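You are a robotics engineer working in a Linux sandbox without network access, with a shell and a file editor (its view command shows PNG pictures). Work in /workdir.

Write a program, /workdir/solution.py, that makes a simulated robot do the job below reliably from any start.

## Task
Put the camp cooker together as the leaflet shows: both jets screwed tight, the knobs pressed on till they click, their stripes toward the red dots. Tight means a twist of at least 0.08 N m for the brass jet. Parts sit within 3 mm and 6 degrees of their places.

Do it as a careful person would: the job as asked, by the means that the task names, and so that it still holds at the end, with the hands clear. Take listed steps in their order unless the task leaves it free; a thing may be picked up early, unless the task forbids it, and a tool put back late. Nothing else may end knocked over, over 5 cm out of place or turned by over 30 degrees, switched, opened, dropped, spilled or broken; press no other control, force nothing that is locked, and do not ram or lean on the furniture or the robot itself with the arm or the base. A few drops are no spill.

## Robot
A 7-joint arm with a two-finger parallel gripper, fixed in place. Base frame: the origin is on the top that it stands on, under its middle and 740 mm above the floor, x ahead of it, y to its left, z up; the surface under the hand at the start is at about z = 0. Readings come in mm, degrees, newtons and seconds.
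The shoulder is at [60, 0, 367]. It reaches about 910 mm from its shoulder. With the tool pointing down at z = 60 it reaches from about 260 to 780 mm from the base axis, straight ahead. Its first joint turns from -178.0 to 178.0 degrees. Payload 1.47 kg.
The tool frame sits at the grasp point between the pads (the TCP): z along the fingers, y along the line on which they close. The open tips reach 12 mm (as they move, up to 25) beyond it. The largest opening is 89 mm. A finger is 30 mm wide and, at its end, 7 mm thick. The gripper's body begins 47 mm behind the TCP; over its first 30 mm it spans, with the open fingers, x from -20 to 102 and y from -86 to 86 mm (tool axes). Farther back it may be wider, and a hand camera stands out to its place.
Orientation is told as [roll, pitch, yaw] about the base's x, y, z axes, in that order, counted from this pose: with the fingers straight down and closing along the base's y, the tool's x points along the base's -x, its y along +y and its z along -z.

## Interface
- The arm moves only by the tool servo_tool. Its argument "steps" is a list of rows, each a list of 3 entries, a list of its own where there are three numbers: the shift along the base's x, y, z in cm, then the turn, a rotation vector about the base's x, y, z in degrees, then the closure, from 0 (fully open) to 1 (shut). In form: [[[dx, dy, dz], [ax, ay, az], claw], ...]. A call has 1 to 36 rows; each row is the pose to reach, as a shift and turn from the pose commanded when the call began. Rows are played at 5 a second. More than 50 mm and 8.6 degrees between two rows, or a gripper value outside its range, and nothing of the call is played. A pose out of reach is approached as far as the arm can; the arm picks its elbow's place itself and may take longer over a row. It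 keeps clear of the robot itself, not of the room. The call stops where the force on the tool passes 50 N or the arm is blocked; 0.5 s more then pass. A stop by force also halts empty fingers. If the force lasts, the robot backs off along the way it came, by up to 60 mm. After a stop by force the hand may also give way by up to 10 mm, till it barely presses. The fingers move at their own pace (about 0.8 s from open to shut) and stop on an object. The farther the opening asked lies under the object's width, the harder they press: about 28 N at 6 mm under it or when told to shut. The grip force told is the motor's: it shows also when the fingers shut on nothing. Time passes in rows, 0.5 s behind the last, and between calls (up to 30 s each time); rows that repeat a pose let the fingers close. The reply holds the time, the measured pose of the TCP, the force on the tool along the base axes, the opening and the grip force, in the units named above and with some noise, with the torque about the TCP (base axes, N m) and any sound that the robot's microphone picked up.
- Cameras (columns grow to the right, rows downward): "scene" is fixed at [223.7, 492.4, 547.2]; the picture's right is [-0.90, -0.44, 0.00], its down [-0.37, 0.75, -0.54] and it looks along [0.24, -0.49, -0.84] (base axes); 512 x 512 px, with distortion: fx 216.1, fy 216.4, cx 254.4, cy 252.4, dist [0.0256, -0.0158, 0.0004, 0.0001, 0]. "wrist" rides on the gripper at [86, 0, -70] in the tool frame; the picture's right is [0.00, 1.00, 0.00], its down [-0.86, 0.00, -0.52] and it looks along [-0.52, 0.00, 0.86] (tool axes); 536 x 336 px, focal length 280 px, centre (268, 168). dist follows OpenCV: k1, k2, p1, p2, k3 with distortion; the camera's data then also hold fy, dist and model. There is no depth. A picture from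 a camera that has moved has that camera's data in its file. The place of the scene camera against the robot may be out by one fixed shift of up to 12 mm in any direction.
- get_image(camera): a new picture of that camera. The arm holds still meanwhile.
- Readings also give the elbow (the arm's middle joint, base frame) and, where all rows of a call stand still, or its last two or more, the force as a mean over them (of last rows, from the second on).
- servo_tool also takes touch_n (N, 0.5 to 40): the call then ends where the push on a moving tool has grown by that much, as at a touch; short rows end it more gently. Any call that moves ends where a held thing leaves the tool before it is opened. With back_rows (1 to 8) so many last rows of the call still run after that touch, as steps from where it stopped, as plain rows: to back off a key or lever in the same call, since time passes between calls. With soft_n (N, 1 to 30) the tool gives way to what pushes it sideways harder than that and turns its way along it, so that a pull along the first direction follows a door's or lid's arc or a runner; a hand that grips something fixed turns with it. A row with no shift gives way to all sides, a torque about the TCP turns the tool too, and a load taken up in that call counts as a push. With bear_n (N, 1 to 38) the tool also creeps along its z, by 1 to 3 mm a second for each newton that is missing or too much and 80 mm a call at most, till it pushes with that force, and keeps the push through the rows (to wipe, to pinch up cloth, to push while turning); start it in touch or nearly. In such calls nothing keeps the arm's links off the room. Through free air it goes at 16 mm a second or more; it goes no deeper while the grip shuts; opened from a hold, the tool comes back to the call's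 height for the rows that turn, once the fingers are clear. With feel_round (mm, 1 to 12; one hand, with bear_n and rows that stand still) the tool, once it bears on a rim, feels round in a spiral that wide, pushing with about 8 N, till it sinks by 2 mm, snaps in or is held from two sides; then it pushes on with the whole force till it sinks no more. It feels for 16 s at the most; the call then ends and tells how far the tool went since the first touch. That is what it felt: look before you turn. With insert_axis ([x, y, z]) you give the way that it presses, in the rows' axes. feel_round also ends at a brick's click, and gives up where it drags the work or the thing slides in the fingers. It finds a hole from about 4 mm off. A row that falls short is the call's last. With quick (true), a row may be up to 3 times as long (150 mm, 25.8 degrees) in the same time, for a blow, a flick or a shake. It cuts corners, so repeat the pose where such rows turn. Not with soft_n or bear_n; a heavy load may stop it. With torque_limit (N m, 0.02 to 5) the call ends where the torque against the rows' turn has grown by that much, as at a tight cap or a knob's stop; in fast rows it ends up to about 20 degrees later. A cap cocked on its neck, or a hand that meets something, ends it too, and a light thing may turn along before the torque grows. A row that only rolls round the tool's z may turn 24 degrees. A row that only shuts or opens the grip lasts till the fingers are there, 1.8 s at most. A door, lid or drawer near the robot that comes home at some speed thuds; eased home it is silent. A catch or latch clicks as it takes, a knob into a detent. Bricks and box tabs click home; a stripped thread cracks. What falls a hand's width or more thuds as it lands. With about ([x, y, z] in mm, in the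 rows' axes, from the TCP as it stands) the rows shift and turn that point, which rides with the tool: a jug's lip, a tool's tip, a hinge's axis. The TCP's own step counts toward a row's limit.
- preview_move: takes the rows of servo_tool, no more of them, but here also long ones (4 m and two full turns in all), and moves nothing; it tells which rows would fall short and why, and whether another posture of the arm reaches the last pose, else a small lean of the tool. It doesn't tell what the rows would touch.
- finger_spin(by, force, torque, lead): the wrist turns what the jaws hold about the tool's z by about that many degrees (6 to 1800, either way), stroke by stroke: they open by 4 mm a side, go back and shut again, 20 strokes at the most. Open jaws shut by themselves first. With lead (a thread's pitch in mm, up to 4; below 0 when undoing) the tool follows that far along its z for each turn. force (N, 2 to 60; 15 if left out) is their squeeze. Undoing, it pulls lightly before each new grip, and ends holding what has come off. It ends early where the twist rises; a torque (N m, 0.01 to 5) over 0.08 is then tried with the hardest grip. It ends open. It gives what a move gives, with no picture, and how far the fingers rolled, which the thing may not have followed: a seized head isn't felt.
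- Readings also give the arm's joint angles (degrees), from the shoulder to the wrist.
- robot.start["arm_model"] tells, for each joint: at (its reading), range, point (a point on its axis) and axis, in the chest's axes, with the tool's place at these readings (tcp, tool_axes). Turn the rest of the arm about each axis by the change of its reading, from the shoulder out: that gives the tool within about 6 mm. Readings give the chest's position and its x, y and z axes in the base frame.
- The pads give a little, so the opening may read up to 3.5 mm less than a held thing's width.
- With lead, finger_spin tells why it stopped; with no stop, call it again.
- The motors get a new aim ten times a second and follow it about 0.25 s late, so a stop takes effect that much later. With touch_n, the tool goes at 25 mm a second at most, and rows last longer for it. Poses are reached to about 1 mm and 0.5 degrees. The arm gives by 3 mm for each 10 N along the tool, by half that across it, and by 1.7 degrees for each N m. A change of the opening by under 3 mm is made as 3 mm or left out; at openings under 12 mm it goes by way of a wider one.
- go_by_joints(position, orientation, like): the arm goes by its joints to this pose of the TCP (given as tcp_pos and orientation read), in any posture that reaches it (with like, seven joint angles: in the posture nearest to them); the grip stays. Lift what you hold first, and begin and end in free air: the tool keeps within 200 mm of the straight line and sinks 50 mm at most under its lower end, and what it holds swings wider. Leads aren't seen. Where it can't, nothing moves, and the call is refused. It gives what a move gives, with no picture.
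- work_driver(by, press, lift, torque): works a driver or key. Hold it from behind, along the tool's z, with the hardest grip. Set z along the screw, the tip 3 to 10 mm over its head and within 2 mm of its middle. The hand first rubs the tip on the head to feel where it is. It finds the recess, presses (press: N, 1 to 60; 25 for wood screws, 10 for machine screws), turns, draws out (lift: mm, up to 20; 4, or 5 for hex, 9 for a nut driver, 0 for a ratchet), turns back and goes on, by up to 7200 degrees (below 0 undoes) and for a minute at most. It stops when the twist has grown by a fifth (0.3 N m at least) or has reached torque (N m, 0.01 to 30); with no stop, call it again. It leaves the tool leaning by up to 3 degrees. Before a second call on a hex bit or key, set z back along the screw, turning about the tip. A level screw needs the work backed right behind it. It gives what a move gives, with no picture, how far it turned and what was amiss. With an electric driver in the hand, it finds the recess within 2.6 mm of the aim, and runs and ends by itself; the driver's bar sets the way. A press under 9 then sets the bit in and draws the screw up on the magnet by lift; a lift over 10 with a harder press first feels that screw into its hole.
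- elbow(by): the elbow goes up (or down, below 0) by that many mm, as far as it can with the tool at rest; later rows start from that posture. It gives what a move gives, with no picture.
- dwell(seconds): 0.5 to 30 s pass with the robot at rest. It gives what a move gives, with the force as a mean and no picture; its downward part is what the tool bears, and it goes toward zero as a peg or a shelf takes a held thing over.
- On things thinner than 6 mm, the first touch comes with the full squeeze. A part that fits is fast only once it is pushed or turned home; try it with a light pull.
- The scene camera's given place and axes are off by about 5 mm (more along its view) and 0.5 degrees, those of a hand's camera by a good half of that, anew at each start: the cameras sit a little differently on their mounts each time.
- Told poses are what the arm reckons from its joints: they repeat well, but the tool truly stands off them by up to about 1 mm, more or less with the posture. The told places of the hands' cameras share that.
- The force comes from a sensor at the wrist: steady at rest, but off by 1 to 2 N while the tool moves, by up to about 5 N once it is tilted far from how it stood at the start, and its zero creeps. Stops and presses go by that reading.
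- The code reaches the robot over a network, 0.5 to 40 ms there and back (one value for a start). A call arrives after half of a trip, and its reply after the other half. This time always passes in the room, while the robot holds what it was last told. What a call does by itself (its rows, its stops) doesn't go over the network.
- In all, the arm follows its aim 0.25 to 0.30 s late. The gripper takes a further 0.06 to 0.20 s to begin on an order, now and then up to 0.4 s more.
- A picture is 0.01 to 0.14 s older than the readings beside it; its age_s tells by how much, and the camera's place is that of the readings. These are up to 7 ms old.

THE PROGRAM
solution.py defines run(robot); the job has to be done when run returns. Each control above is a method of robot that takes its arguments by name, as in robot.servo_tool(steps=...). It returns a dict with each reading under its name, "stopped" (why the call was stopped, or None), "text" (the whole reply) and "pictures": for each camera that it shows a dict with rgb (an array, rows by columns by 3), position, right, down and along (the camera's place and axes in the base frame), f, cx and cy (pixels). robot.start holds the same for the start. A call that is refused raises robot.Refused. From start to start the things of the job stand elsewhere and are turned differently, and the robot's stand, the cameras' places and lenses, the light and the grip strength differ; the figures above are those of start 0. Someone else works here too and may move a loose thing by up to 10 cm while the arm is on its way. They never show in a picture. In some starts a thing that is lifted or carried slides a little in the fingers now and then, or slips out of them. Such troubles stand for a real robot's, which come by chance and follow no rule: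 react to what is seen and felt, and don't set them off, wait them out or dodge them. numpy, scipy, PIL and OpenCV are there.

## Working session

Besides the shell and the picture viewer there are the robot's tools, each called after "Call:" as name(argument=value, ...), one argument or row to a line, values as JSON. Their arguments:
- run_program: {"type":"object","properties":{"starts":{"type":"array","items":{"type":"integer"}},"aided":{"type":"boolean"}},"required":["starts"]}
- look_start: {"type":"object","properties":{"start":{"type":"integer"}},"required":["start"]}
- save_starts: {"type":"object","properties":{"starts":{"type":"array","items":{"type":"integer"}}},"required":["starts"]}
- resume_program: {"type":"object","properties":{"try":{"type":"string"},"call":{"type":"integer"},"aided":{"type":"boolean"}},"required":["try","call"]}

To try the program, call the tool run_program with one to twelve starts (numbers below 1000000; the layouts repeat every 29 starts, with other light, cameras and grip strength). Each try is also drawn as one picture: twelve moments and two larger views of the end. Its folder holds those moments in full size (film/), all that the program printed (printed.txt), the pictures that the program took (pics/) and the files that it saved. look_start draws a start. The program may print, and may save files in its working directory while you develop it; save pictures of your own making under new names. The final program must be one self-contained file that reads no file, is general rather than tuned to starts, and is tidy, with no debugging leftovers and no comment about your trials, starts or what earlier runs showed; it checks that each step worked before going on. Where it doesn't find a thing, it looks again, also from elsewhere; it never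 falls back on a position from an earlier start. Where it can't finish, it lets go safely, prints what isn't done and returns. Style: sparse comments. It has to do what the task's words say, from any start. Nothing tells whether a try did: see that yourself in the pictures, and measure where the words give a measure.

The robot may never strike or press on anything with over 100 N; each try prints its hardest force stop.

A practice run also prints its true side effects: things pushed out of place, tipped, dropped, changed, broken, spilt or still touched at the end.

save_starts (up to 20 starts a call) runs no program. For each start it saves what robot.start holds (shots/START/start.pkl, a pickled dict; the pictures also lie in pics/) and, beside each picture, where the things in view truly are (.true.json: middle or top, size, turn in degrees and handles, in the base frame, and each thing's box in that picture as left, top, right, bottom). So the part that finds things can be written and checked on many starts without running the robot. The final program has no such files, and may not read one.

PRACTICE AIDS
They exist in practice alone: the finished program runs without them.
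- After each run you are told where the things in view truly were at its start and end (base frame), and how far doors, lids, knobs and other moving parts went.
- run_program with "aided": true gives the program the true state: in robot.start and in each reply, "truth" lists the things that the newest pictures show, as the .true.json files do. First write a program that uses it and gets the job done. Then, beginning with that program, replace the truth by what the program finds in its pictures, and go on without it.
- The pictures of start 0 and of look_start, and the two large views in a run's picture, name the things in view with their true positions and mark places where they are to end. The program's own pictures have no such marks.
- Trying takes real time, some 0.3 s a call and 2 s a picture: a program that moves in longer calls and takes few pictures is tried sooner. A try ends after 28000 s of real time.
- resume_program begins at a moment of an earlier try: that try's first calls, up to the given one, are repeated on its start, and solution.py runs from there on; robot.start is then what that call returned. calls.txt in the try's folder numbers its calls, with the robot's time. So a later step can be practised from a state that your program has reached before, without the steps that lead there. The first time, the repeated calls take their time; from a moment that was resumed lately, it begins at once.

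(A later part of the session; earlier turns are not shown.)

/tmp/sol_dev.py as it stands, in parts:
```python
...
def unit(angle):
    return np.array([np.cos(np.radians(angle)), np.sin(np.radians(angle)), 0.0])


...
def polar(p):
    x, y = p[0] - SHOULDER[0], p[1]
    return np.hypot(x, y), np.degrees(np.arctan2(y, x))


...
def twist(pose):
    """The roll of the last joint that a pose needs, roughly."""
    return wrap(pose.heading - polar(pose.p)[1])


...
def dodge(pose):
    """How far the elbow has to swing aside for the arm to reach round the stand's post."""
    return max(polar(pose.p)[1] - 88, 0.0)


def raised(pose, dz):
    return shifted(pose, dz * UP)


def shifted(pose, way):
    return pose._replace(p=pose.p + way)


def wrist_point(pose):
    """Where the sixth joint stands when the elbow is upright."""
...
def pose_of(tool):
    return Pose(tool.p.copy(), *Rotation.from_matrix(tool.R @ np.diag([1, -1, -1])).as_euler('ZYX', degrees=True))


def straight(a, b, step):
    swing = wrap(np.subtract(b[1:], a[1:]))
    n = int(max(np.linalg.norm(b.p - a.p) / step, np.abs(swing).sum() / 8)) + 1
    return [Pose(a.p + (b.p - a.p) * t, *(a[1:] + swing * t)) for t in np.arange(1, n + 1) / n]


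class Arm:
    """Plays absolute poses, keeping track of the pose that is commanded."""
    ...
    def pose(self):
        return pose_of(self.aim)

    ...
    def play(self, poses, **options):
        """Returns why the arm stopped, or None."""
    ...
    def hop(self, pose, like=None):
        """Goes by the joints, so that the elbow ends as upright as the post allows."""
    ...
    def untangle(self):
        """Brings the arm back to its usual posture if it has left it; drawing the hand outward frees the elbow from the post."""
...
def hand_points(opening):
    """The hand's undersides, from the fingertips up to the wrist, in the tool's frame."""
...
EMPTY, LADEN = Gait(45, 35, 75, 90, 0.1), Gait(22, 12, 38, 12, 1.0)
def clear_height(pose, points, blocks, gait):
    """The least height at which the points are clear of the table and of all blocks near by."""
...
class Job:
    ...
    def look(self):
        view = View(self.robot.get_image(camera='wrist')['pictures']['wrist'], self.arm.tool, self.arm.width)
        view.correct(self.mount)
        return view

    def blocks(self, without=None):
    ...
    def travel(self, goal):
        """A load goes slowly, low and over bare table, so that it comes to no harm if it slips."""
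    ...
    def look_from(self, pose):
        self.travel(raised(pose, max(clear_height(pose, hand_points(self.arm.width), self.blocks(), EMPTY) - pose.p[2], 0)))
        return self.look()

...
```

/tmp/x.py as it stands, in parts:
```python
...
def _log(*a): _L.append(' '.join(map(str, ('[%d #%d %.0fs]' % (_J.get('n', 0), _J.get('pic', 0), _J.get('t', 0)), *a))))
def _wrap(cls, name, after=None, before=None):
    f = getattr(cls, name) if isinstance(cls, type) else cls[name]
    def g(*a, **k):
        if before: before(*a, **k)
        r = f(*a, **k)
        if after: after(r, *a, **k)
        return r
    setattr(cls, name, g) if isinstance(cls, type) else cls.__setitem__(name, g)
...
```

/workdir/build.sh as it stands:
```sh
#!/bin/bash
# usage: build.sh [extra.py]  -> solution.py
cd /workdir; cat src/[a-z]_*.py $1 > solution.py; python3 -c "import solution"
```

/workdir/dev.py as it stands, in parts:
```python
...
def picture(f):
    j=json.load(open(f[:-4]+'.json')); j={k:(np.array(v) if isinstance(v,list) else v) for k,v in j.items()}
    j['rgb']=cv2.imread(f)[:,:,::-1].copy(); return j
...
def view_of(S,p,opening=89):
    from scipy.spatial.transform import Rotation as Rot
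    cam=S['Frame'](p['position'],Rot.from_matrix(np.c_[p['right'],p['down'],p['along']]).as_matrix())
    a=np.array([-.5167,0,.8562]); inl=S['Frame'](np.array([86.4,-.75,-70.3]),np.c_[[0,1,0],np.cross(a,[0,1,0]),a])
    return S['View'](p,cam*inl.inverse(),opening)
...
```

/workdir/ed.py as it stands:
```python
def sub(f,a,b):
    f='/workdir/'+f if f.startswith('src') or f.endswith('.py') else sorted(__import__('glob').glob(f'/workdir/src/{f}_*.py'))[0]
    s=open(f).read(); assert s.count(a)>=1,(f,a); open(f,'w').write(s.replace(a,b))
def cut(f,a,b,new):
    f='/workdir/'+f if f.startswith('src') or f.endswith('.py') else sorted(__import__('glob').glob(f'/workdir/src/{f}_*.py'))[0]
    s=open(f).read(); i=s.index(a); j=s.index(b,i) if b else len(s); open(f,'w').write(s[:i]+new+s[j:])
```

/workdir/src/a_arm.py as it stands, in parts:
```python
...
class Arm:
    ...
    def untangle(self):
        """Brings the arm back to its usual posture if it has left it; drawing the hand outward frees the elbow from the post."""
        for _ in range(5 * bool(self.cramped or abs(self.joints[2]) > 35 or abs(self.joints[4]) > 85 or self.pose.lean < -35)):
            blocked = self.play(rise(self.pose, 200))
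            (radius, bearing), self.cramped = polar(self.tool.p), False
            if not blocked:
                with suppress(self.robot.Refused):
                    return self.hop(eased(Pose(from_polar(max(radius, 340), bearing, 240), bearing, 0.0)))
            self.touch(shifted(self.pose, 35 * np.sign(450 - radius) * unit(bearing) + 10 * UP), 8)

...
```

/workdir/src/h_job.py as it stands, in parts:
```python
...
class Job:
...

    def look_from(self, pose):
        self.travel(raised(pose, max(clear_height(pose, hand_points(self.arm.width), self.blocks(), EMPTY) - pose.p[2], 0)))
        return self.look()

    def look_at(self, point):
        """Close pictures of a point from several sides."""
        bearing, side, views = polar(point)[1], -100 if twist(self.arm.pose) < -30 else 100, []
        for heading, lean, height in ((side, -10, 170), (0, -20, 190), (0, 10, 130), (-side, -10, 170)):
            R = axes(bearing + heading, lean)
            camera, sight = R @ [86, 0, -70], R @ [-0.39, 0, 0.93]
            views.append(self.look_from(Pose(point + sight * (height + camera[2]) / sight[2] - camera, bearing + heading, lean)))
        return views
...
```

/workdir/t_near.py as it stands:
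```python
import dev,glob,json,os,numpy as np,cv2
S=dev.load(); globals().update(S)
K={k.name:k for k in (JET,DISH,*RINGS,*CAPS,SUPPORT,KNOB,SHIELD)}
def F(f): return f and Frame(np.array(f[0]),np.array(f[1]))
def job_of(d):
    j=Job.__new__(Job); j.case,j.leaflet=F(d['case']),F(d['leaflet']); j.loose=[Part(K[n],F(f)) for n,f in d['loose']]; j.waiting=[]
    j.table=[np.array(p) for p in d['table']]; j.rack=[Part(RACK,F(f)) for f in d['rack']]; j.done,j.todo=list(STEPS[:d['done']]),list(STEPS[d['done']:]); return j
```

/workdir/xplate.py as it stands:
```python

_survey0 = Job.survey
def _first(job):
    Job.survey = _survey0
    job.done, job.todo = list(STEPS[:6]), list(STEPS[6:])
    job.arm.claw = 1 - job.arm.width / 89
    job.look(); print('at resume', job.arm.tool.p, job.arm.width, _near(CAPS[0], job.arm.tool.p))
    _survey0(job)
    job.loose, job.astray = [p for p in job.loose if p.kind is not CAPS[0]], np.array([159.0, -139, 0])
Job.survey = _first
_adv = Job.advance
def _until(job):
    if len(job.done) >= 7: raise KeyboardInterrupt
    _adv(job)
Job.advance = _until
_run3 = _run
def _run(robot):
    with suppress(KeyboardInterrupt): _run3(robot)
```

```bash
cd /workdir; sed -n 1,32p runs/104_start152/log.txt | cut -c1-330
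```

```text
[55 #15 638s] SURVEY 10 of 10 [292.1 198.9   0. ] 91.4 [ 2.5  0.7  4.4  0.2  0.1 -0.4  0.  -0.1  0.3] [482. 228.   0.]
[78 #19 682s] SEEK large burner cap 2.00 [ 158.9 -139.7    8.5] tilt 1 [(array([ 159., -139.,    8.]), 0)]
[78 #19 682s] LARGE BURNER CAP [ 158.7 -139.4] cost 7 lean 15  r169 b-54 t18 r252 b27 t3
[83 #20 696s]     again [ 0.5 -0.1  0. ] 0.0
[87 #20 702s] TROUBLE the large burner cap was not gripped
[120 #26 754s] STOP servo_tool None [104.3, -295.2, 200.1] [-0.1, 0.0, -0.5] [-43.2, -44.9, -53.9, 171.9, -63.8, 34.7, 41.5] s allow a turn about the tool's z of: [70.0, -30.0]|chest position: [0.0, -0.0, 367.1]|chest axes: [[1.0, 0.0, 0.0], [0.0, 1.0, 0.0], [0.0, 0.0, 1.0]]
[120 #26 754s] TROUBLE out of reach
[155 #32 808s] STOP servo_tool None [105.0, -295.2, 200.4] [-0.4, -0.4, -0.3] [-42.8, -45.2, -54.1, 171.9, -64.2, 35.0, 41.9] s allow a turn about the tool's z of: [80.0, -20.0]|chest position: [0.0, -0.0, 367.1]|chest axes: [[1.0, 0.0, 0.0], [0.0, 1.0, 0.0], [0.0, 0.0, 1.0]]
[155 #32 808s] TROUBLE out of reach
[189 #38 860s] STOP servo_tool None [105.2, -296.2, 200.3] [-0.3, -0.6, 0.0] [-42.2, -45.2, -54.3, 171.6, -64.4, 35.4, 42.3] s allow a turn about the tool's z of: [80.0, -30.0]|chest position: [0.0, -0.0, 367.1]|chest axes: [[1.0, 0.0, 0.0], [0.0, 1.0, 0.0], [0.0, 0.0, 1.0]]
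[189 #38 860s] TROUBLE out of reach
[224 #44 914s] STOP servo_tool None [105.4, -294.7, 199.9] [-0.5, -0.5, -0.4] [-44.7, -43.1, -51.3, 172.1, -61.6, 33.4, 40.8] s allow a turn about the tool's z of: [60.0, -20.0]|chest position: [0.0, -0.0, 367.1]|chest axes: [[1.0, 0.0, 0.0], [0.0, 1.0, 0.0], [0.0, 0.0, 1.0]]
[224 #44 914s] TROUBLE out of reach
[259 #50 967s] STOP servo_tool None [104.9, -295.9, 200.4] [-0.3, -0.1, -0.3] [-42.1, -45.6, -54.9, 171.7, -64.8, 35.4, 41.9] s allow a turn about the tool's z of: [80.0, -30.0]|chest position: [0.0, -0.0, 367.1]|chest axes: [[1.0, 0.0, 0.0], [0.0, 1.0, 0.0], [0.0, 0.0, 1.0]]
[259 #50 967s] TROUBLE out of reach
[294 #56 1021s] STOP servo_tool None [105.4, -295.8, 199.7] [-0.6, 0.1, -0.3] [-42.6, -44.9, -54.1, 171.8, -64.6, 34.9, 42.4] s allow a turn about the tool's z of: [80.0, -30.0]|chest position: [0.0, -0.0, 367.1]|chest axes: [[1.0, 0.0, 0.0], [0.0, 1.0, 0.0], [0.0, 0.0, 1.0]]
[294 #56 1021s] TROUBLE out of reach
[328 #62 1072s] STOP servo_tool None [104.6, -295.8, 200.0] [-0.4, 0.1, 0.2] [-43.0, -44.9, -54.1, 171.9, -64.2, 34.7, 41.8] s allow a turn about the tool's z of: [70.0, -30.0]|chest position: [0.0, -0.0, 367.1]|chest axes: [[1.0, 0.0, 0.0], [0.0, 1.0, 0.0], [0.0, 0.0, 1.0]]
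[328 #62 1072s] TROUBLE out of reach
[363 #68 1124s] STOP servo_tool None [104.9, -296.2, 200.6] [-0.6, -0.2, 0.0] [-43.0, -44.8, -53.8, 171.9, -64.6, 34.6, 42.4] s allow a turn about the tool's z of: [70.0, -30.0]|chest position: [0.0, -0.0, 367.1]|chest axes: [[1.0, 0.0, 0.0], [0.0, 1.0, 0.0], [0.0, 0.0, 1.0]]
[363 #68 1124s] TROUBLE out of reach
[398 #74 1176s] STOP servo_tool None [105.0, -295.6, 200.2] [-0.1, -0.1, -0.1] [-43.1, -44.9, -53.9, 171.9, -64.0, 34.6, 41.5] s allow a turn about the tool's z of: [70.0, -30.0]|chest position: [0.0, -0.0, 367.1]|chest axes: [[1.0, 0.0, 0.0], [0.0, 1.0, 0.0], [0.0, 0.0, 1.0]]
[398 #74 1176s] TROUBLE out of reach
[432 #80 1226s] STOP servo_tool None [104.9, -296.7, 200.3] [-0.4, -0.2, 0.0] [-42.8, -44.5, -54.0, 171.8, -64.6, 34.4, 42.5] s allow a turn about the tool's z of: [80.0, -30.0]|chest position: [0.0, -0.0, 367.1]|chest axes: [[1.0, 0.0, 0.0], [0.0, 1.0, 0.0], [0.0, 0.0, 1.0]]
[432 #80 1226s] TROUBLE out of reach
[466 #86 1277s] STOP servo_tool None [105.0, -295.0, 199.9] [-0.6, -0.1, 0.0] [-43.2, -44.7, -53.6, 172.0, -63.7, 34.6, 41.6] s allow a turn about the tool's z of: [70.0, -30.0]|chest position: [0.0, -0.0, 367.1]|chest axes: [[1.0, 0.0, 0.0], [0.0, 1.0, 0.0], [0.0, 0.0, 1.0]]
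[466 #86 1277s] TROUBLE out of reach
[500 #92 1329s] STOP servo_tool None [105.4, -294.8, 199.8] [-0.5, 0.1, 0.4] [-43.0, -44.9, -53.6, 172.0, -64.0, 34.9, 42.0] s allow a turn about the tool's z of: [80.0, -30.0]|chest position: [0.0, -0.0, 367.1]|chest axes: [[1.0, 0.0, 0.0], [0.0, 1.0, 0.0], [0.0, 0.0, 1.0]]
[500 #92 1329s] TROUBLE out of reach
[535 #98 1381s] STOP servo_tool None [105.3, -295.4, 200.2] [-0.9, 0.3, 0.1] [-42.6, -45.0, -54.1, 171.7, -63.8, 35.1, 41.8] s allow a turn about the tool's z of: [80.0, -30.0]|chest position: [0.0, -0.0, 367.1]|chest axes: [[1.0, 0.0, 0.0], [0.0, 1.0, 0.0], [0.0, 0.0, 1.0]]
[535 #98 1381s] TROUBLE out of reach
[570 #104 1435s] STOP servo_tool None [105.0, -295.5, 200.0] [-0.8, 0.2, 0.1] [-42.8, -44.9, -54.1, 171.8, -64.1, 34.8, 41.8] s allow a turn about the tool's z of: [80.0, -30.0]|chest position: [0.0, -0.0, 367.1]|chest axes: [[1.0, 0.0, 0.0], [0.0, 1.0, 0.0], [0.0, 0.0, 1.0]]
```

```bash
cd /workdir && ./py <<'E'
from t_near import *
fs=sorted(glob.glob('runs/104_start152/pics/*_wrist.png'),key=lambda f:int(os.path.basename(f).split('_')[0]))
print(len(fs),[os.path.basename(f)[:3] for f in fs[:4]])
P=[]
for f in fs[20:30]:
    v=dev.view_of(S,dev.picture(f)); q=pose_of(v.tool); P.append(q); print(os.path.basename(f),q.p.round(),'tw %.0f lean %.0f'%(twist(q),q.lean),np.round(polar(q.p)),np.round(polar(wrist_point(q))),wrist_point(q)[2].round())
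E
awk '$1>=340 && $1<=362' runs/104_start152/calls.txt | tr '\n' ';'
```

```text
116 ['266', '272', '275', '278']
365_wrist.png [ 165. -179.  180.] tw 105 lean -10 [207. -60.] [145. -71.] 428.0
372_wrist.png [ 236. -249.  200.] tw -0 lean -20 [305. -55.] [150. -55.] 407.0
376_wrist.png [ 171. -157.  141.] tw 0 lean 10 [193. -55.] [161. -55.] 397.0
383_wrist.png [ 209. -178.  180.] tw -105 lean -10 [232. -50.] [170. -40.] 429.0
386_wrist.png [ 110. -213.  180.] tw -105 lean -10 [219. -77.] [158. -66.] 429.0
390_wrist.png [ 105. -301.  200.] tw -0 lean -20 [304. -81.] [148. -81.] 406.0
401_wrist.png [ 164. -179.  181.] tw 105 lean -10 [207. -60.] [146. -71.] 430.0
408_wrist.png [ 236. -250.  201.] tw -0 lean -20 [305. -55.] [150. -55.] 407.0
412_wrist.png [ 171. -157.  140.] tw -0 lean 10 [193. -55.] [160. -55.] 397.0
420_wrist.png [ 209. -177.  180.] tw -105 lean -10 [232. -50.] [171. -40.] 429.0
340 730.7 s servo_tool;341 730.7 s get_image;342 733.6 s servo_tool;343 734.6 s go_by_joints;344 735.4 s servo_tool;345 738.1 s servo_tool;346 739.2 s go_by_joints;347 740.0 s servo_tool;348 740.0 s get_image;349 746.3 s servo_tool;350 746.4 s get_image;351 749.7 s servo_tool;352 753.1 s servo_tool;353 753.1 s get_image;354 754.4 s servo_tool;355 755.3 s servo_tool;356 757.3 s go_by_joints;357 758.1 s servo_tool;358 759.0 s servo_tool;359 759.8 s servo_tool;360 765.0 s servo_tool;361 765.9 s go_by_joints;362 766.6 s servo_tool;
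```

```bash
cd /workdir && awk '$1>=362 && $1<=392' runs/104_start152/calls.txt | tr '\n' ';'; cat > xq.py <<'E'

def run(robot):
    arm = Arm(robot); print(arm.joints, arm.pose)
    for d in (0, 10, 20, 35):
        first, second, third, *rest = arm.joints.tolist()
        try:
            arm.hop(shifted(arm.pose, d * unit(polar(arm.pose.p)[1])), [first + third, second, 0, *rest]); print(d, arm.joints); break
        except Exception as e: print(d, repr(e)[:400])
E
./build.sh xq.py
```

```text
362 766.6 s servo_tool;363 769.4 s servo_tool;364 769.4 s get_image;365 772.7 s servo_tool;366 773.6 s go_by_joints;367 774.3 s servo_tool;368 776.7 s servo_tool;369 777.8 s go_by_joints;370 778.6 s servo_tool;371 778.6 s get_image;372 781.6 s servo_tool;373 782.6 s go_by_joints;374 783.4 s servo_tool;375 783.4 s get_image;376 786.3 s servo_tool;377 787.3 s go_by_joints;378 788.0 s servo_tool;379 790.8 s servo_tool;380 791.9 s go_by_joints;381 792.7 s servo_tool;382 792.7 s get_image;383 800.1 s servo_tool;384 800.1 s get_image;385 803.5 s servo_tool;386 806.8 s servo_tool;387 806.9 s get_image;388 808.1 s servo_tool;389 809.0 s servo_tool;390 811.0 s go_by_joints;391 811.8 s servo_tool;392 812.7 s servo_tool;
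```

Call:
resume_program(
  try="104_start152",
  call=351,
)

```text
start 152: the program ran to its end; ended at 751 s after 2 calls; force stops 0; side effects: none; picture: runs/105_start152/film.png
truly, at the start (base frame, mm): cooker case middle [295.0, 206.0, 39.0], turned 92.0 degrees; drip dish middle [123.0, 615.0, 7.0], turned -114.0 degrees; large burner ring middle [425.0, -231.0, 17.0], turned 164.0 degrees; large burner cap middle [159.0, -139.0, 8.0], turned 10.0 degrees; pan support middle [74.0, 337.0, 31.0], turned 122.0 degrees; drip dish middle [477.0, -88.0, 7.0], turned 84.0 degrees; small burner ring middle [295.0, -46.0, 17.0], turned 114.0 degrees; small burner cap middle [376.0, -77.0, 8.0], turned 41.0 degrees; pan support middle [537.0, -252.0, 31.0], turned 178.0 degrees; wind shield middle [242.0, 502.0, 49.0], turned -80.0 degrees; wind shield middle [284.0, 509.0, 49.0], turned -80.0 degrees; wind shield middle [325.0, 517.0, 49.0], turned -80.0 degrees; wind shield middle [366.0, 524.0, 49.0], turned -80.0 degrees; gas knob middle [232.0, -202.0, 13.0], turned -59.0 degrees; gas knob middle [215.0, -49.0, 13.0], turned 84.0 degrees; shield rack middle [303.0, 513.0, 13.0], turned -80.0 degrees
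truly, at the end (base frame, mm): cooker case middle [295.0, 206.0, 39.0], turned 92.0 degrees; drip dish middle [286.0, 118.0, 62.0], turned 178.0 degrees; large burner ring middle [286.0, 118.0, 74.0], turned -135.0 degrees; large burner cap middle [86.0, -177.0, 8.0], turned 8.0 degrees; pan support middle [74.0, 337.0, 31.0], turned 122.0 degrees; drip dish middle [281.0, 278.0, 62.0], turned 154.0 degrees; small burner ring middle [281.0, 278.0, 74.0], turned 176.0 degrees; small burner cap middle [376.0, -77.0, 8.0], turned 41.0 degrees; pan support middle [537.0, -252.0, 31.0], turned 178.0 degrees; wind shield middle [242.0, 502.0, 49.0], turned -80.0 degrees; wind shield middle [284.0, 509.0, 49.0], turned -80.0 degrees; wind shield middle [325.0, 517.0, 49.0], turned -80.0 degrees; wind shield middle [366.0, 524.0, 49.0], turned -80.0 degrees; brass jet middle [281.0, 278.0, 76.0], turned -39.0 degrees; gas knob middle [232.0, -202.0, 13.0], turned -59.0 degrees; gas knob middle [215.0, -49.0, 13.0], turned 84.0 degrees
[-83.2 -13.8  -2.3 173.7 -58.3   9.1  82.8] Pose(p=array([ 114.5, -273.6,  135.6]), heading=np.float64(-111.49999999999999), lean=np.float64(-16.80000000000001), roll=np.float64(0.09999999999999377))
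0 [-83.2 -13.8  -2.3 173.7 -58.1   9.1  82.8]
```

Call:
resume_program(
  try="104_start152",
  call=352,
)

```text
start 152: the program ran to its end; ended at 755 s after 4 calls; force stops 0; side effects: none; picture: runs/106_start152/film.png
truly, at the start (base frame, mm): cooker case middle [295.0, 206.0, 39.0], turned 92.0 degrees; drip dish middle [123.0, 615.0, 7.0], turned -114.0 degrees; large burner ring middle [425.0, -231.0, 17.0], turned 164.0 degrees; large burner cap middle [159.0, -139.0, 8.0], turned 10.0 degrees; pan support middle [74.0, 337.0, 31.0], turned 122.0 degrees; drip dish middle [477.0, -88.0, 7.0], turned 84.0 degrees; small burner ring middle [295.0, -46.0, 17.0], turned 114.0 degrees; small burner cap middle [376.0, -77.0, 8.0], turned 41.0 degrees; pan support middle [537.0, -252.0, 31.0], turned 178.0 degrees; wind shield middle [242.0, 502.0, 49.0], turned -80.0 degrees; wind shield middle [284.0, 509.0, 49.0], turned -80.0 degrees; wind shield middle [325.0, 517.0, 49.0], turned -80.0 degrees; wind shield middle [366.0, 524.0, 49.0], turned -80.0 degrees; gas knob middle [232.0, -202.0, 13.0], turned -59.0 degrees; gas knob middle [215.0, -49.0, 13.0], turned 84.0 degrees; shield rack middle [303.0, 513.0, 13.0], turned -80.0 degrees
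truly, at the end (base frame, mm): cooker case middle [295.0, 206.0, 39.0], turned 92.0 degrees; drip dish middle [286.0, 118.0, 62.0], turned 178.0 degrees; large burner ring middle [286.0, 118.0, 74.0], turned -135.0 degrees; large burner cap middle [86.0, -177.0, 8.0], turned 8.0 degrees; pan support middle [74.0, 337.0, 31.0], turned 122.0 degrees; drip dish middle [281.0, 278.0, 62.0], turned 154.0 degrees; small burner ring middle [281.0, 278.0, 74.0], turned 176.0 degrees; small burner cap middle [376.0, -77.0, 8.0], turned 41.0 degrees; pan support middle [537.0, -252.0, 31.0], turned 178.0 degrees; wind shield middle [242.0, 502.0, 49.0], turned -80.0 degrees; wind shield middle [284.0, 509.0, 49.0], turned -80.0 degrees; wind shield middle [325.0, 517.0, 49.0], turned -80.0 degrees; wind shield middle [366.0, 524.0, 49.0], turned -80.0 degrees; brass jet middle [281.0, 278.0, 76.0], turned -39.0 degrees; gas knob middle [232.0, -202.0, 13.0], turned -59.0 degrees; gas knob middle [215.0, -49.0, 13.0], turned 84.0 degrees
[-43.2 -43.3 -54.3 171.7 -66.1  32.2  43.3] Pose(p=array([ 105.2, -300.6,  200. ]), heading=np.float64(-81.5), lean=np.float64(-19.899999999999995), roll=np.float64(0.0))
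0 Refused('it found no way there; nothing moved')
10 Refused('it found no way there; nothing moved')
20 [-64.6 -26.9 -26.3 171.8 -34.1  15.2  22.7]
```

```bash
cd /workdir && ./py <<'E'
from ed import *
sub('h','''    def look_from(self, pose):
        self.travel(raised(pose, max(clear_height(pose, hand_points(self.arm.width), self.blocks(), EMPTY) - pose.p[2], 0)))
        return self.look()
''','''    def look_from(self, pose):
        """A picture from the pose, or from as near to it as the arm can fold."""
        try:
            self.travel(raised(pose, max(clear_height(pose, hand_points(self.arm.width), self.blocks(), EMPTY) - pose.p[2], 0)))
        except Trouble:
            if not self.arm.cramped:
                raise
        view = self.look()
        self.arm.untangle()
        return view
''')
sub('a','''        for _ in range(5 * bool(self.cramped or abs(self.joints[2]) > 35 or abs(self.joints[4]) > 85 or self.pose.lean < -35)):
''','''        askew = abs(self.joints[2] - dodge(self.pose)) > 35 or abs(self.joints[4]) > 85 or self.pose.lean < -35
        for _ in range(5 * bool(self.cramped or askew)):
''')
E
cat >> dbg.py <<'E'
def _untangle_log(arm):
    if arm.cramped or abs(arm.joints[2] - dodge(arm.pose)) > 35 or abs(arm.joints[4]) > 85: _log('DRAG? no, untangle', arm.cramped, arm.joints.round(), arm.tool.p.round())
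_wrap(Arm, 'untangle', before=_untangle_log)
_wrap(globals(), 'plan_drag', lambda r, *a: _log('DRAG plan', r[0].p, '%.0f' % twist(r[0]), r[0].lean, r[1]))
E
cat dbg.py xplate.py > /tmp/x.py && ./build.sh /tmp/x.py
```

```text
(no output)
```

Call:
resume_program(
  try="104_start152",
  call=331,
  aided=true,
)

```text
start 152: the program ran to its end; ended at 911 s after 123 calls; force stops 0; side effects: none; picture: runs/107_start152/film.png
truly, at the start (base frame, mm): cooker case middle [295.0, 206.0, 39.0], turned 92.0 degrees; drip dish middle [123.0, 615.0, 7.0], turned -114.0 degrees; large burner ring middle [425.0, -231.0, 17.0], turned 164.0 degrees; large burner cap middle [159.0, -139.0, 8.0], turned 10.0 degrees; pan support middle [74.0, 337.0, 31.0], turned 122.0 degrees; drip dish middle [477.0, -88.0, 7.0], turned 84.0 degrees; small burner ring middle [295.0, -46.0, 17.0], turned 114.0 degrees; small burner cap middle [376.0, -77.0, 8.0], turned 41.0 degrees; pan support middle [537.0, -252.0, 31.0], turned 178.0 degrees; wind shield middle [242.0, 502.0, 49.0], turned -80.0 degrees; wind shield middle [284.0, 509.0, 49.0], turned -80.0 degrees; wind shield middle [325.0, 517.0, 49.0], turned -80.0 degrees; wind shield middle [366.0, 524.0, 49.0], turned -80.0 degrees; gas knob middle [232.0, -202.0, 13.0], turned -59.0 degrees; gas knob middle [215.0, -49.0, 13.0], turned 84.0 degrees; shield rack middle [303.0, 513.0, 13.0], turned -80.0 degrees
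truly, at the end (base frame, mm): cooker case middle [295.0, 206.0, 39.0], turned 92.0 degrees; drip dish middle [286.0, 118.0, 62.0], turned 178.0 degrees; large burner ring middle [286.0, 118.0, 74.0], turned -134.0 degrees; large burner cap middle [285.0, 118.0, 93.0], turned 119.0 degrees; pan support middle [74.0, 337.0, 31.0], turned 122.0 degrees; drip dish middle [281.0, 278.0, 62.0], turned 154.0 degrees; small burner ring middle [281.0, 278.0, 74.0], turned 176.0 degrees; small burner cap middle [376.0, -77.0, 8.0], turned 41.0 degrees; pan support middle [537.0, -252.0, 31.0], turned 178.0 degrees; wind shield middle [242.0, 502.0, 49.0], turned -80.0 degrees; wind shield middle [284.0, 509.0, 49.0], turned -80.0 degrees; wind shield middle [325.0, 517.0, 49.0], turned -80.0 degrees; wind shield middle [366.0, 524.0, 49.0], turned -80.0 degrees; brass jet middle [281.0, 278.0, 76.0], turned -39.0 degrees; gas knob middle [232.0, -202.0, 13.0], turned -59.0 degrees; gas knob middle [215.0, -49.0, 13.0], turned 84.0 degrees
at resume [ 208.4 -237.1  135.7] 88.4 [(array([  86., -177.,    8.]), 0)]
[53 #15 792s] SURVEY 10 of 10 [292.2 198.8   0. ] 91.5 [ 2.6  1.1  4.4  0.2  0.1 -0.4  0.  -0.   0.1] [482. 22
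[94 #23 866s] SEEK large burner cap 2.00 [  86.6 -177.7    8.4] tilt 1 [(array([  86., -177.,    8.]), 0)]
END 910.8 todo ['small burner cap', 'pan support', 'pan support', 'gas knob', 'gas knob', 'wind shield', 'wind shield', 'wind shield', 'wind shield']
```

Call:
resume_program(
  try="103_start152",
  call=248,
  aided=true,
)

```text
start 152: the program ran to its end; ended at 2036 s after 729 calls; force stops 1, the hardest at 50 N; side effects: none; picture: runs/108_start152/film.png
truly, at the start (base frame, mm): cooker case middle [295.0, 206.0, 39.0], turned 92.0 degrees; drip dish middle [123.0, 615.0, 7.0], turned -114.0 degrees; large burner ring middle [425.0, -231.0, 17.0], turned 164.0 degrees; large burner cap middle [159.0, -139.0, 8.0], turned 10.0 degrees; pan support middle [74.0, 337.0, 31.0], turned 122.0 degrees; drip dish middle [477.0, -88.0, 7.0], turned 84.0 degrees; small burner ring middle [295.0, -46.0, 17.0], turned 114.0 degrees; small burner cap middle [376.0, -77.0, 8.0], turned 41.0 degrees; pan support middle [537.0, -252.0, 31.0], turned 178.0 degrees; wind shield middle [242.0, 502.0, 49.0], turned -80.0 degrees; wind shield middle [284.0, 509.0, 49.0], turned -80.0 degrees; wind shield middle [325.0, 517.0, 49.0], turned -80.0 degrees; wind shield middle [366.0, 524.0, 49.0], turned -80.0 degrees; gas knob middle [232.0, -202.0, 13.0], turned -59.0 degrees; gas knob middle [215.0, -49.0, 13.0], turned 84.0 degrees; shield rack middle [303.0, 513.0, 13.0], turned -80.0 degrees
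truly, at the end (base frame, mm): cooker case middle [295.0, 206.0, 39.0], turned 92.0 degrees; drip dish middle [286.0, 118.0, 62.0], turned 178.0 degrees; large burner ring middle [286.0, 118.0, 74.0], turned -135.0 degrees; large burner cap middle [131.0, -106.0, 8.0], turned 25.0 degrees; pan support middle [74.0, 337.0, 31.0], turned 122.0 degrees; drip dish middle [281.0, 278.0, 62.0], turned 154.0 degrees; small burner ring middle [281.0, 278.0, 74.0], turned 176.0 degrees; small burner cap middle [376.0, -77.0, 8.0], turned 41.0 degrees; pan support middle [537.0, -252.0, 31.0], turned 178.0 degrees; wind shield middle [242.0, 502.0, 49.0], turned -80.0 degrees; wind shield middle [284.0, 509.0, 49.0], turned -80.0 degrees; wind shield middle [325.0, 517.0, 49.0], turned -80.0 degrees; wind shield middle [366.0, 524.0, 49.0], turned -80.0 degrees; brass jet middle [281.0, 278.0, 76.0], turned -39.0 degrees; gas knob middle [232.0, -202.0, 13.0], turned -59.0 degrees; gas knob middle [215.0, -49.0, 13.0], turned 84.0 degrees
at resume [ 164.8 -178.3  180.5] 88.7 [(array([132., -89.,   8.]), 0)]
Not done: large burner cap, small burner cap, pan support, pan support, gas knob, gas knob, wind shield, wind shield, wind shield, wind shield 
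[53 #15 655s] SURVEY 10 of 10 [292.5 198.8   0. ] 91.4 [ 2.3  0.7  4.7  0.2  0.1 -0.4  0.  -0.1  0.2] [482. 22
[98 #23 732s] SEEK large burner cap 1.53 [132.6 -89.4   8. ] tilt 2 [(array([132., -89.,   8.]), 0)]
[98 #23 732s] NO PLAN TROUBLE large burner cap [132.6 -89.4   0. ]
[117 #27 783s] SEEK large burner cap 1.53 [132.7 -89.6   8.1] tilt 2 [(array([132., -89.,   8.]), 0)]
[117 #27 783s] DRAG
[117 #27 783s] DRAG plan [144.9 -92.6  44.4] 47 36 [ 58.  -15.5   0. ]
[168 #35 877s] SEEK large burner cap 1.59 [134.9 -91.    8.2] tilt 2 [(array([134., -91.,   8.]), 0)]
[168 #35 877s] NO PLAN TROUBLE large burner cap [134.9 -90.8   0. ]
[187 #39 928s] SEEK large burner cap 1.59 [135.1 -91.1   8.1] tilt 2 [(array([134., -91.,   8.]), 0)]
[187 #39 928s] DRAG
[187 #39 928s] DRAG plan [147.3 -94.   44.4] 48 36 [ 58.  -15.5   0. ]
[198 #39 961s] STOP FORCE  1, the hardest at 50 N servo_tool stopped in row 6: the force on the tool passed it
[242 #47 1026s] SEEK large burner cap 1.52 [132.3 -90.1   7.5] tilt 1 [(array([132., -90.,   8.]), 0)]
[242 #47 1026s] NO PLAN TROUBLE large burner cap [132.4 -90.2  -0. ]
[263 #51 1078s] SEEK large burner cap 1.51 [132.4 -90.2   8.1] tilt 2 [(array([132., -90.,   8.]), 0)]
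[263 #51 1078s] DRAG
[263 #51 1078s] DRAG plan [144.7 -93.2  44.4] 48 36 [ 58.  -15.5   0. ]
[316 #59 1177s] SEEK large burner cap 1.52 [132.5 -92.4   8.7] tilt 3 [(array([132., -92.,   8.]), 0)]
END 2035.9 todo ['large burner cap', 'small burner cap', 'pan support', 'pan support', 'gas knob', 'gas knob', 'wind shield', 'wind shield', 'wind shield', 'wind shield']
```

```bash
cd /workdir; grep -v "SEEK\|NO PLAN" runs/108_start152/log.txt | sed -n 1,30p | cut -c1-300; awk '$1>=362 && $1<=378' runs/108_start152/calls.txt | tr '\n' ';'; awk '$1>=432 && $1<=450' runs/108_start152/calls.txt | tr '\n' ';'
```

```text
[53 #15 655s] SURVEY 10 of 10 [292.5 198.8   0. ] 91.4 [ 2.3  0.7  4.7  0.2  0.1 -0.4  0.  -0.1  0.2] [482. 228.   0.]
[117 #27 783s] DRAG
[117 #27 783s] DRAG plan [144.9 -92.6  44.4] 47 36 [ 58.  -15.5   0. ]
[187 #39 928s] DRAG
[187 #39 928s] DRAG plan [147.3 -94.   44.4] 48 36 [ 58.  -15.5   0. ]
[198 #39 961s] STOP FORCE  1, the hardest at 50 N servo_tool stopped in row 6: the force on the tool passed its limit at 50 N (the  [157.7, -96.8, 41.4] [-34.7, 17.7, 5.2, 164.0, -33.7, 35.4, 3.4] [-0.4, 0.2, 0.2]
[198 #39 961s] STOP servo_tool stopped in row 6: the force on the tool passed its limit at 50 N (the readings are from after the stop); the commanded pose is now the measured one [157.7, -96.8, 41.4] [-0.4, 0.2, 0.2] [-34.7, 17.7, 5.2, 164.0, -33.7, 35.4, 3.4] 
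[263 #51 1078s] DRAG
[263 #51 1078s] DRAG plan [144.7 -93.2  44.4] 48 36 [ 58.  -15.5   0. ]
[337 #63 1229s] DRAG
[337 #63 1229s] DRAG plan [144.9 -95.3  44.1] 50 36 [ 58.  -15.5   0. ]
[413 #75 1383s] DRAG
[413 #75 1383s] DRAG plan [149.5 -99.9  44. ] 47 36 [ 58.  -15.5   0. ]
[489 #87 1532s] DRAG
[489 #87 1532s] DRAG plan [ 148.9 -103.5   44.1] 49 36 [ 58.  -15.5   0. ]
[563 #99 1684s] DRAG
[563 #99 1684s] DRAG plan [ 149.3 -105.2   44.6] 50 36 [ 58.  -15.5   0. ]
[639 #111 1838s] DRAG
[639 #111 1838s] DRAG plan [ 145.3 -105.3   44.2] 50 36 [ 58.  -15.5   0. ]
[713 #123 1990s] DRAG
[713 #123 1990s] DRAG plan [ 145.4 -108.3   44.1] 55 36 [ 58.  -15.5   0. ]
362 780.8 s servo_tool;363 781.9 s go_by_joints;364 782.6 s servo_tool;365 782.6 s get_image;366 791.9 s servo_tool;367 793.1 s go_by_joints;368 793.9 s servo_tool;369 796.8 s servo_tool;370 804.6 s servo_tool;371 807.8 s servo_tool;372 812.5 s servo_tool;373 813.5 s servo_tool;374 815.0 s servo_tool;375 816.6 s servo_tool;376 822.5 s servo_tool;377 823.6 s go_by_joints;378 824.4 s servo_tool;432 926.4 s servo_tool;433 927.4 s go_by_joints;434 928.2 s servo_tool;435 928.2 s get_image;436 936.6 s servo_tool;437 937.6 s go_by_joints;438 938.3 s servo_tool;439 941.9 s servo_tool;440 942.9 s go_by_joints;441 943.6 s servo_tool;442 946.8 s servo_tool;443 949.3 s servo_tool;444 957.1 s servo_tool;445 959.6 s servo_tool;446 961.3 s servo_tool;447 962.6 s servo_tool;448 964.2 s servo_tool;449 965.8 s servo_tool;450 971.4 s servo_tool;
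```

```bash
cd /workdir && cat > xq.py <<'E'

def run(robot):
    np.set_printoptions(precision=1, suppress=True)
    arm = Arm(robot); arm.claw = 1.0
    def tell(s):
        r = robot.get_image(camera='wrist'); print(s, arm.tool.p, arm.force, arm.width, [(t['centre'], t['tilt']) for t in r['truth'] if t['name'] == 'large burner cap'])
    tell('touch')
    way = np.array([58, -15.5, 0])
    for k in range(4):
        try: print(arm.play(straight(arm.pose, shifted(arm.pose, way / 4), 3), bear_n=6, insert_axis=[0, 0, -1]))
        except Exception as e: print(repr(e)); break
        arm.aim = arm.tool
        tell(k)
E
./build.sh xq.py
```

```text
(no output)
```

Call:
resume_program(
  try="108_start152",
  call=371,
  aided=true,
)

```text
start 152: the program ran to its end; ended at 815 s after 9 calls; force stops 0; side effects: none; picture: runs/109_start152/film.png
truly, at the start (base frame, mm): cooker case middle [295.0, 206.0, 39.0], turned 92.0 degrees; drip dish middle [123.0, 615.0, 7.0], turned -114.0 degrees; large burner ring middle [425.0, -231.0, 17.0], turned 164.0 degrees; large burner cap middle [159.0, -139.0, 8.0], turned 10.0 degrees; pan support middle [74.0, 337.0, 31.0], turned 122.0 degrees; drip dish middle [477.0, -88.0, 7.0], turned 84.0 degrees; small burner ring middle [295.0, -46.0, 17.0], turned 114.0 degrees; small burner cap middle [376.0, -77.0, 8.0], turned 41.0 degrees; pan support middle [537.0, -252.0, 31.0], turned 178.0 degrees; wind shield middle [242.0, 502.0, 49.0], turned -80.0 degrees; wind shield middle [284.0, 509.0, 49.0], turned -80.0 degrees; wind shield middle [325.0, 517.0, 49.0], turned -80.0 degrees; wind shield middle [366.0, 524.0, 49.0], turned -80.0 degrees; gas knob middle [232.0, -202.0, 13.0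], turned -59.0 degrees; gas knob middle [215.0, -49.0, 13.0], turned 84.0 degrees; shield rack middle [303.0, 513.0, 13.0], turned -80.0 degrees
truly, at the end (base frame, mm): cooker case middle [295.0, 206.0, 39.0], turned 92.0 degrees; drip dish middle [286.0, 118.0, 62.0], turned 178.0 degrees; large burner ring middle [286.0, 118.0, 74.0], turned -135.0 degrees; large burner cap middle [133.0, -89.0, 8.0], turned 9.0 degrees; pan support middle [74.0, 337.0, 31.0], turned 122.0 degrees; drip dish middle [281.0, 278.0, 62.0], turned 154.0 degrees; small burner ring middle [281.0, 278.0, 74.0], turned 176.0 degrees; small burner cap middle [376.0, -77.0, 8.0], turned 41.0 degrees; pan support middle [537.0, -252.0, 31.0], turned 178.0 degrees; wind shield middle [242.0, 502.0, 49.0], turned -80.0 degrees; wind shield middle [284.0, 509.0, 49.0], turned -80.0 degrees; wind shield middle [325.0, 517.0, 49.0], turned -80.0 degrees; wind shield middle [366.0, 524.0, 49.0], turned -80.0 degrees; brass jet middle [281.0, 278.0, 76.0], turned -39.0 degrees; gas knob middle [232.0, -202.0, 13.0], turned -59.0 degrees; gas knob middle [215.0, -49.0, 13.0], turned 84.0 degrees
touch [144.8 -92.7  43.6] [-0.3 -0.1  0.1] 0.0 [([132.0, -89.0, 8.0], 0)]
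None
0 [159.4 -96.1  40.4] [-0.6  0.   0. ] 0.0 [([135.0, -89.0, 11.0], 15)]
None
1 [ 174.6 -100.3   31.8] [-0.5 -0.2  0.4] 0.0 [([133.0, -89.0, 9.0], 9)]
None
2 [ 186.1 -103.4   28.5] [-3.8  0.3  5.2] 0.0 [([133.0, -89.0, 8.0], 0)]
None
3 [ 202.2 -108.4   28.6] [-1.8  1.1  4.3] 0.0 [([133.0, -89.0, 8.0], 0)]
```

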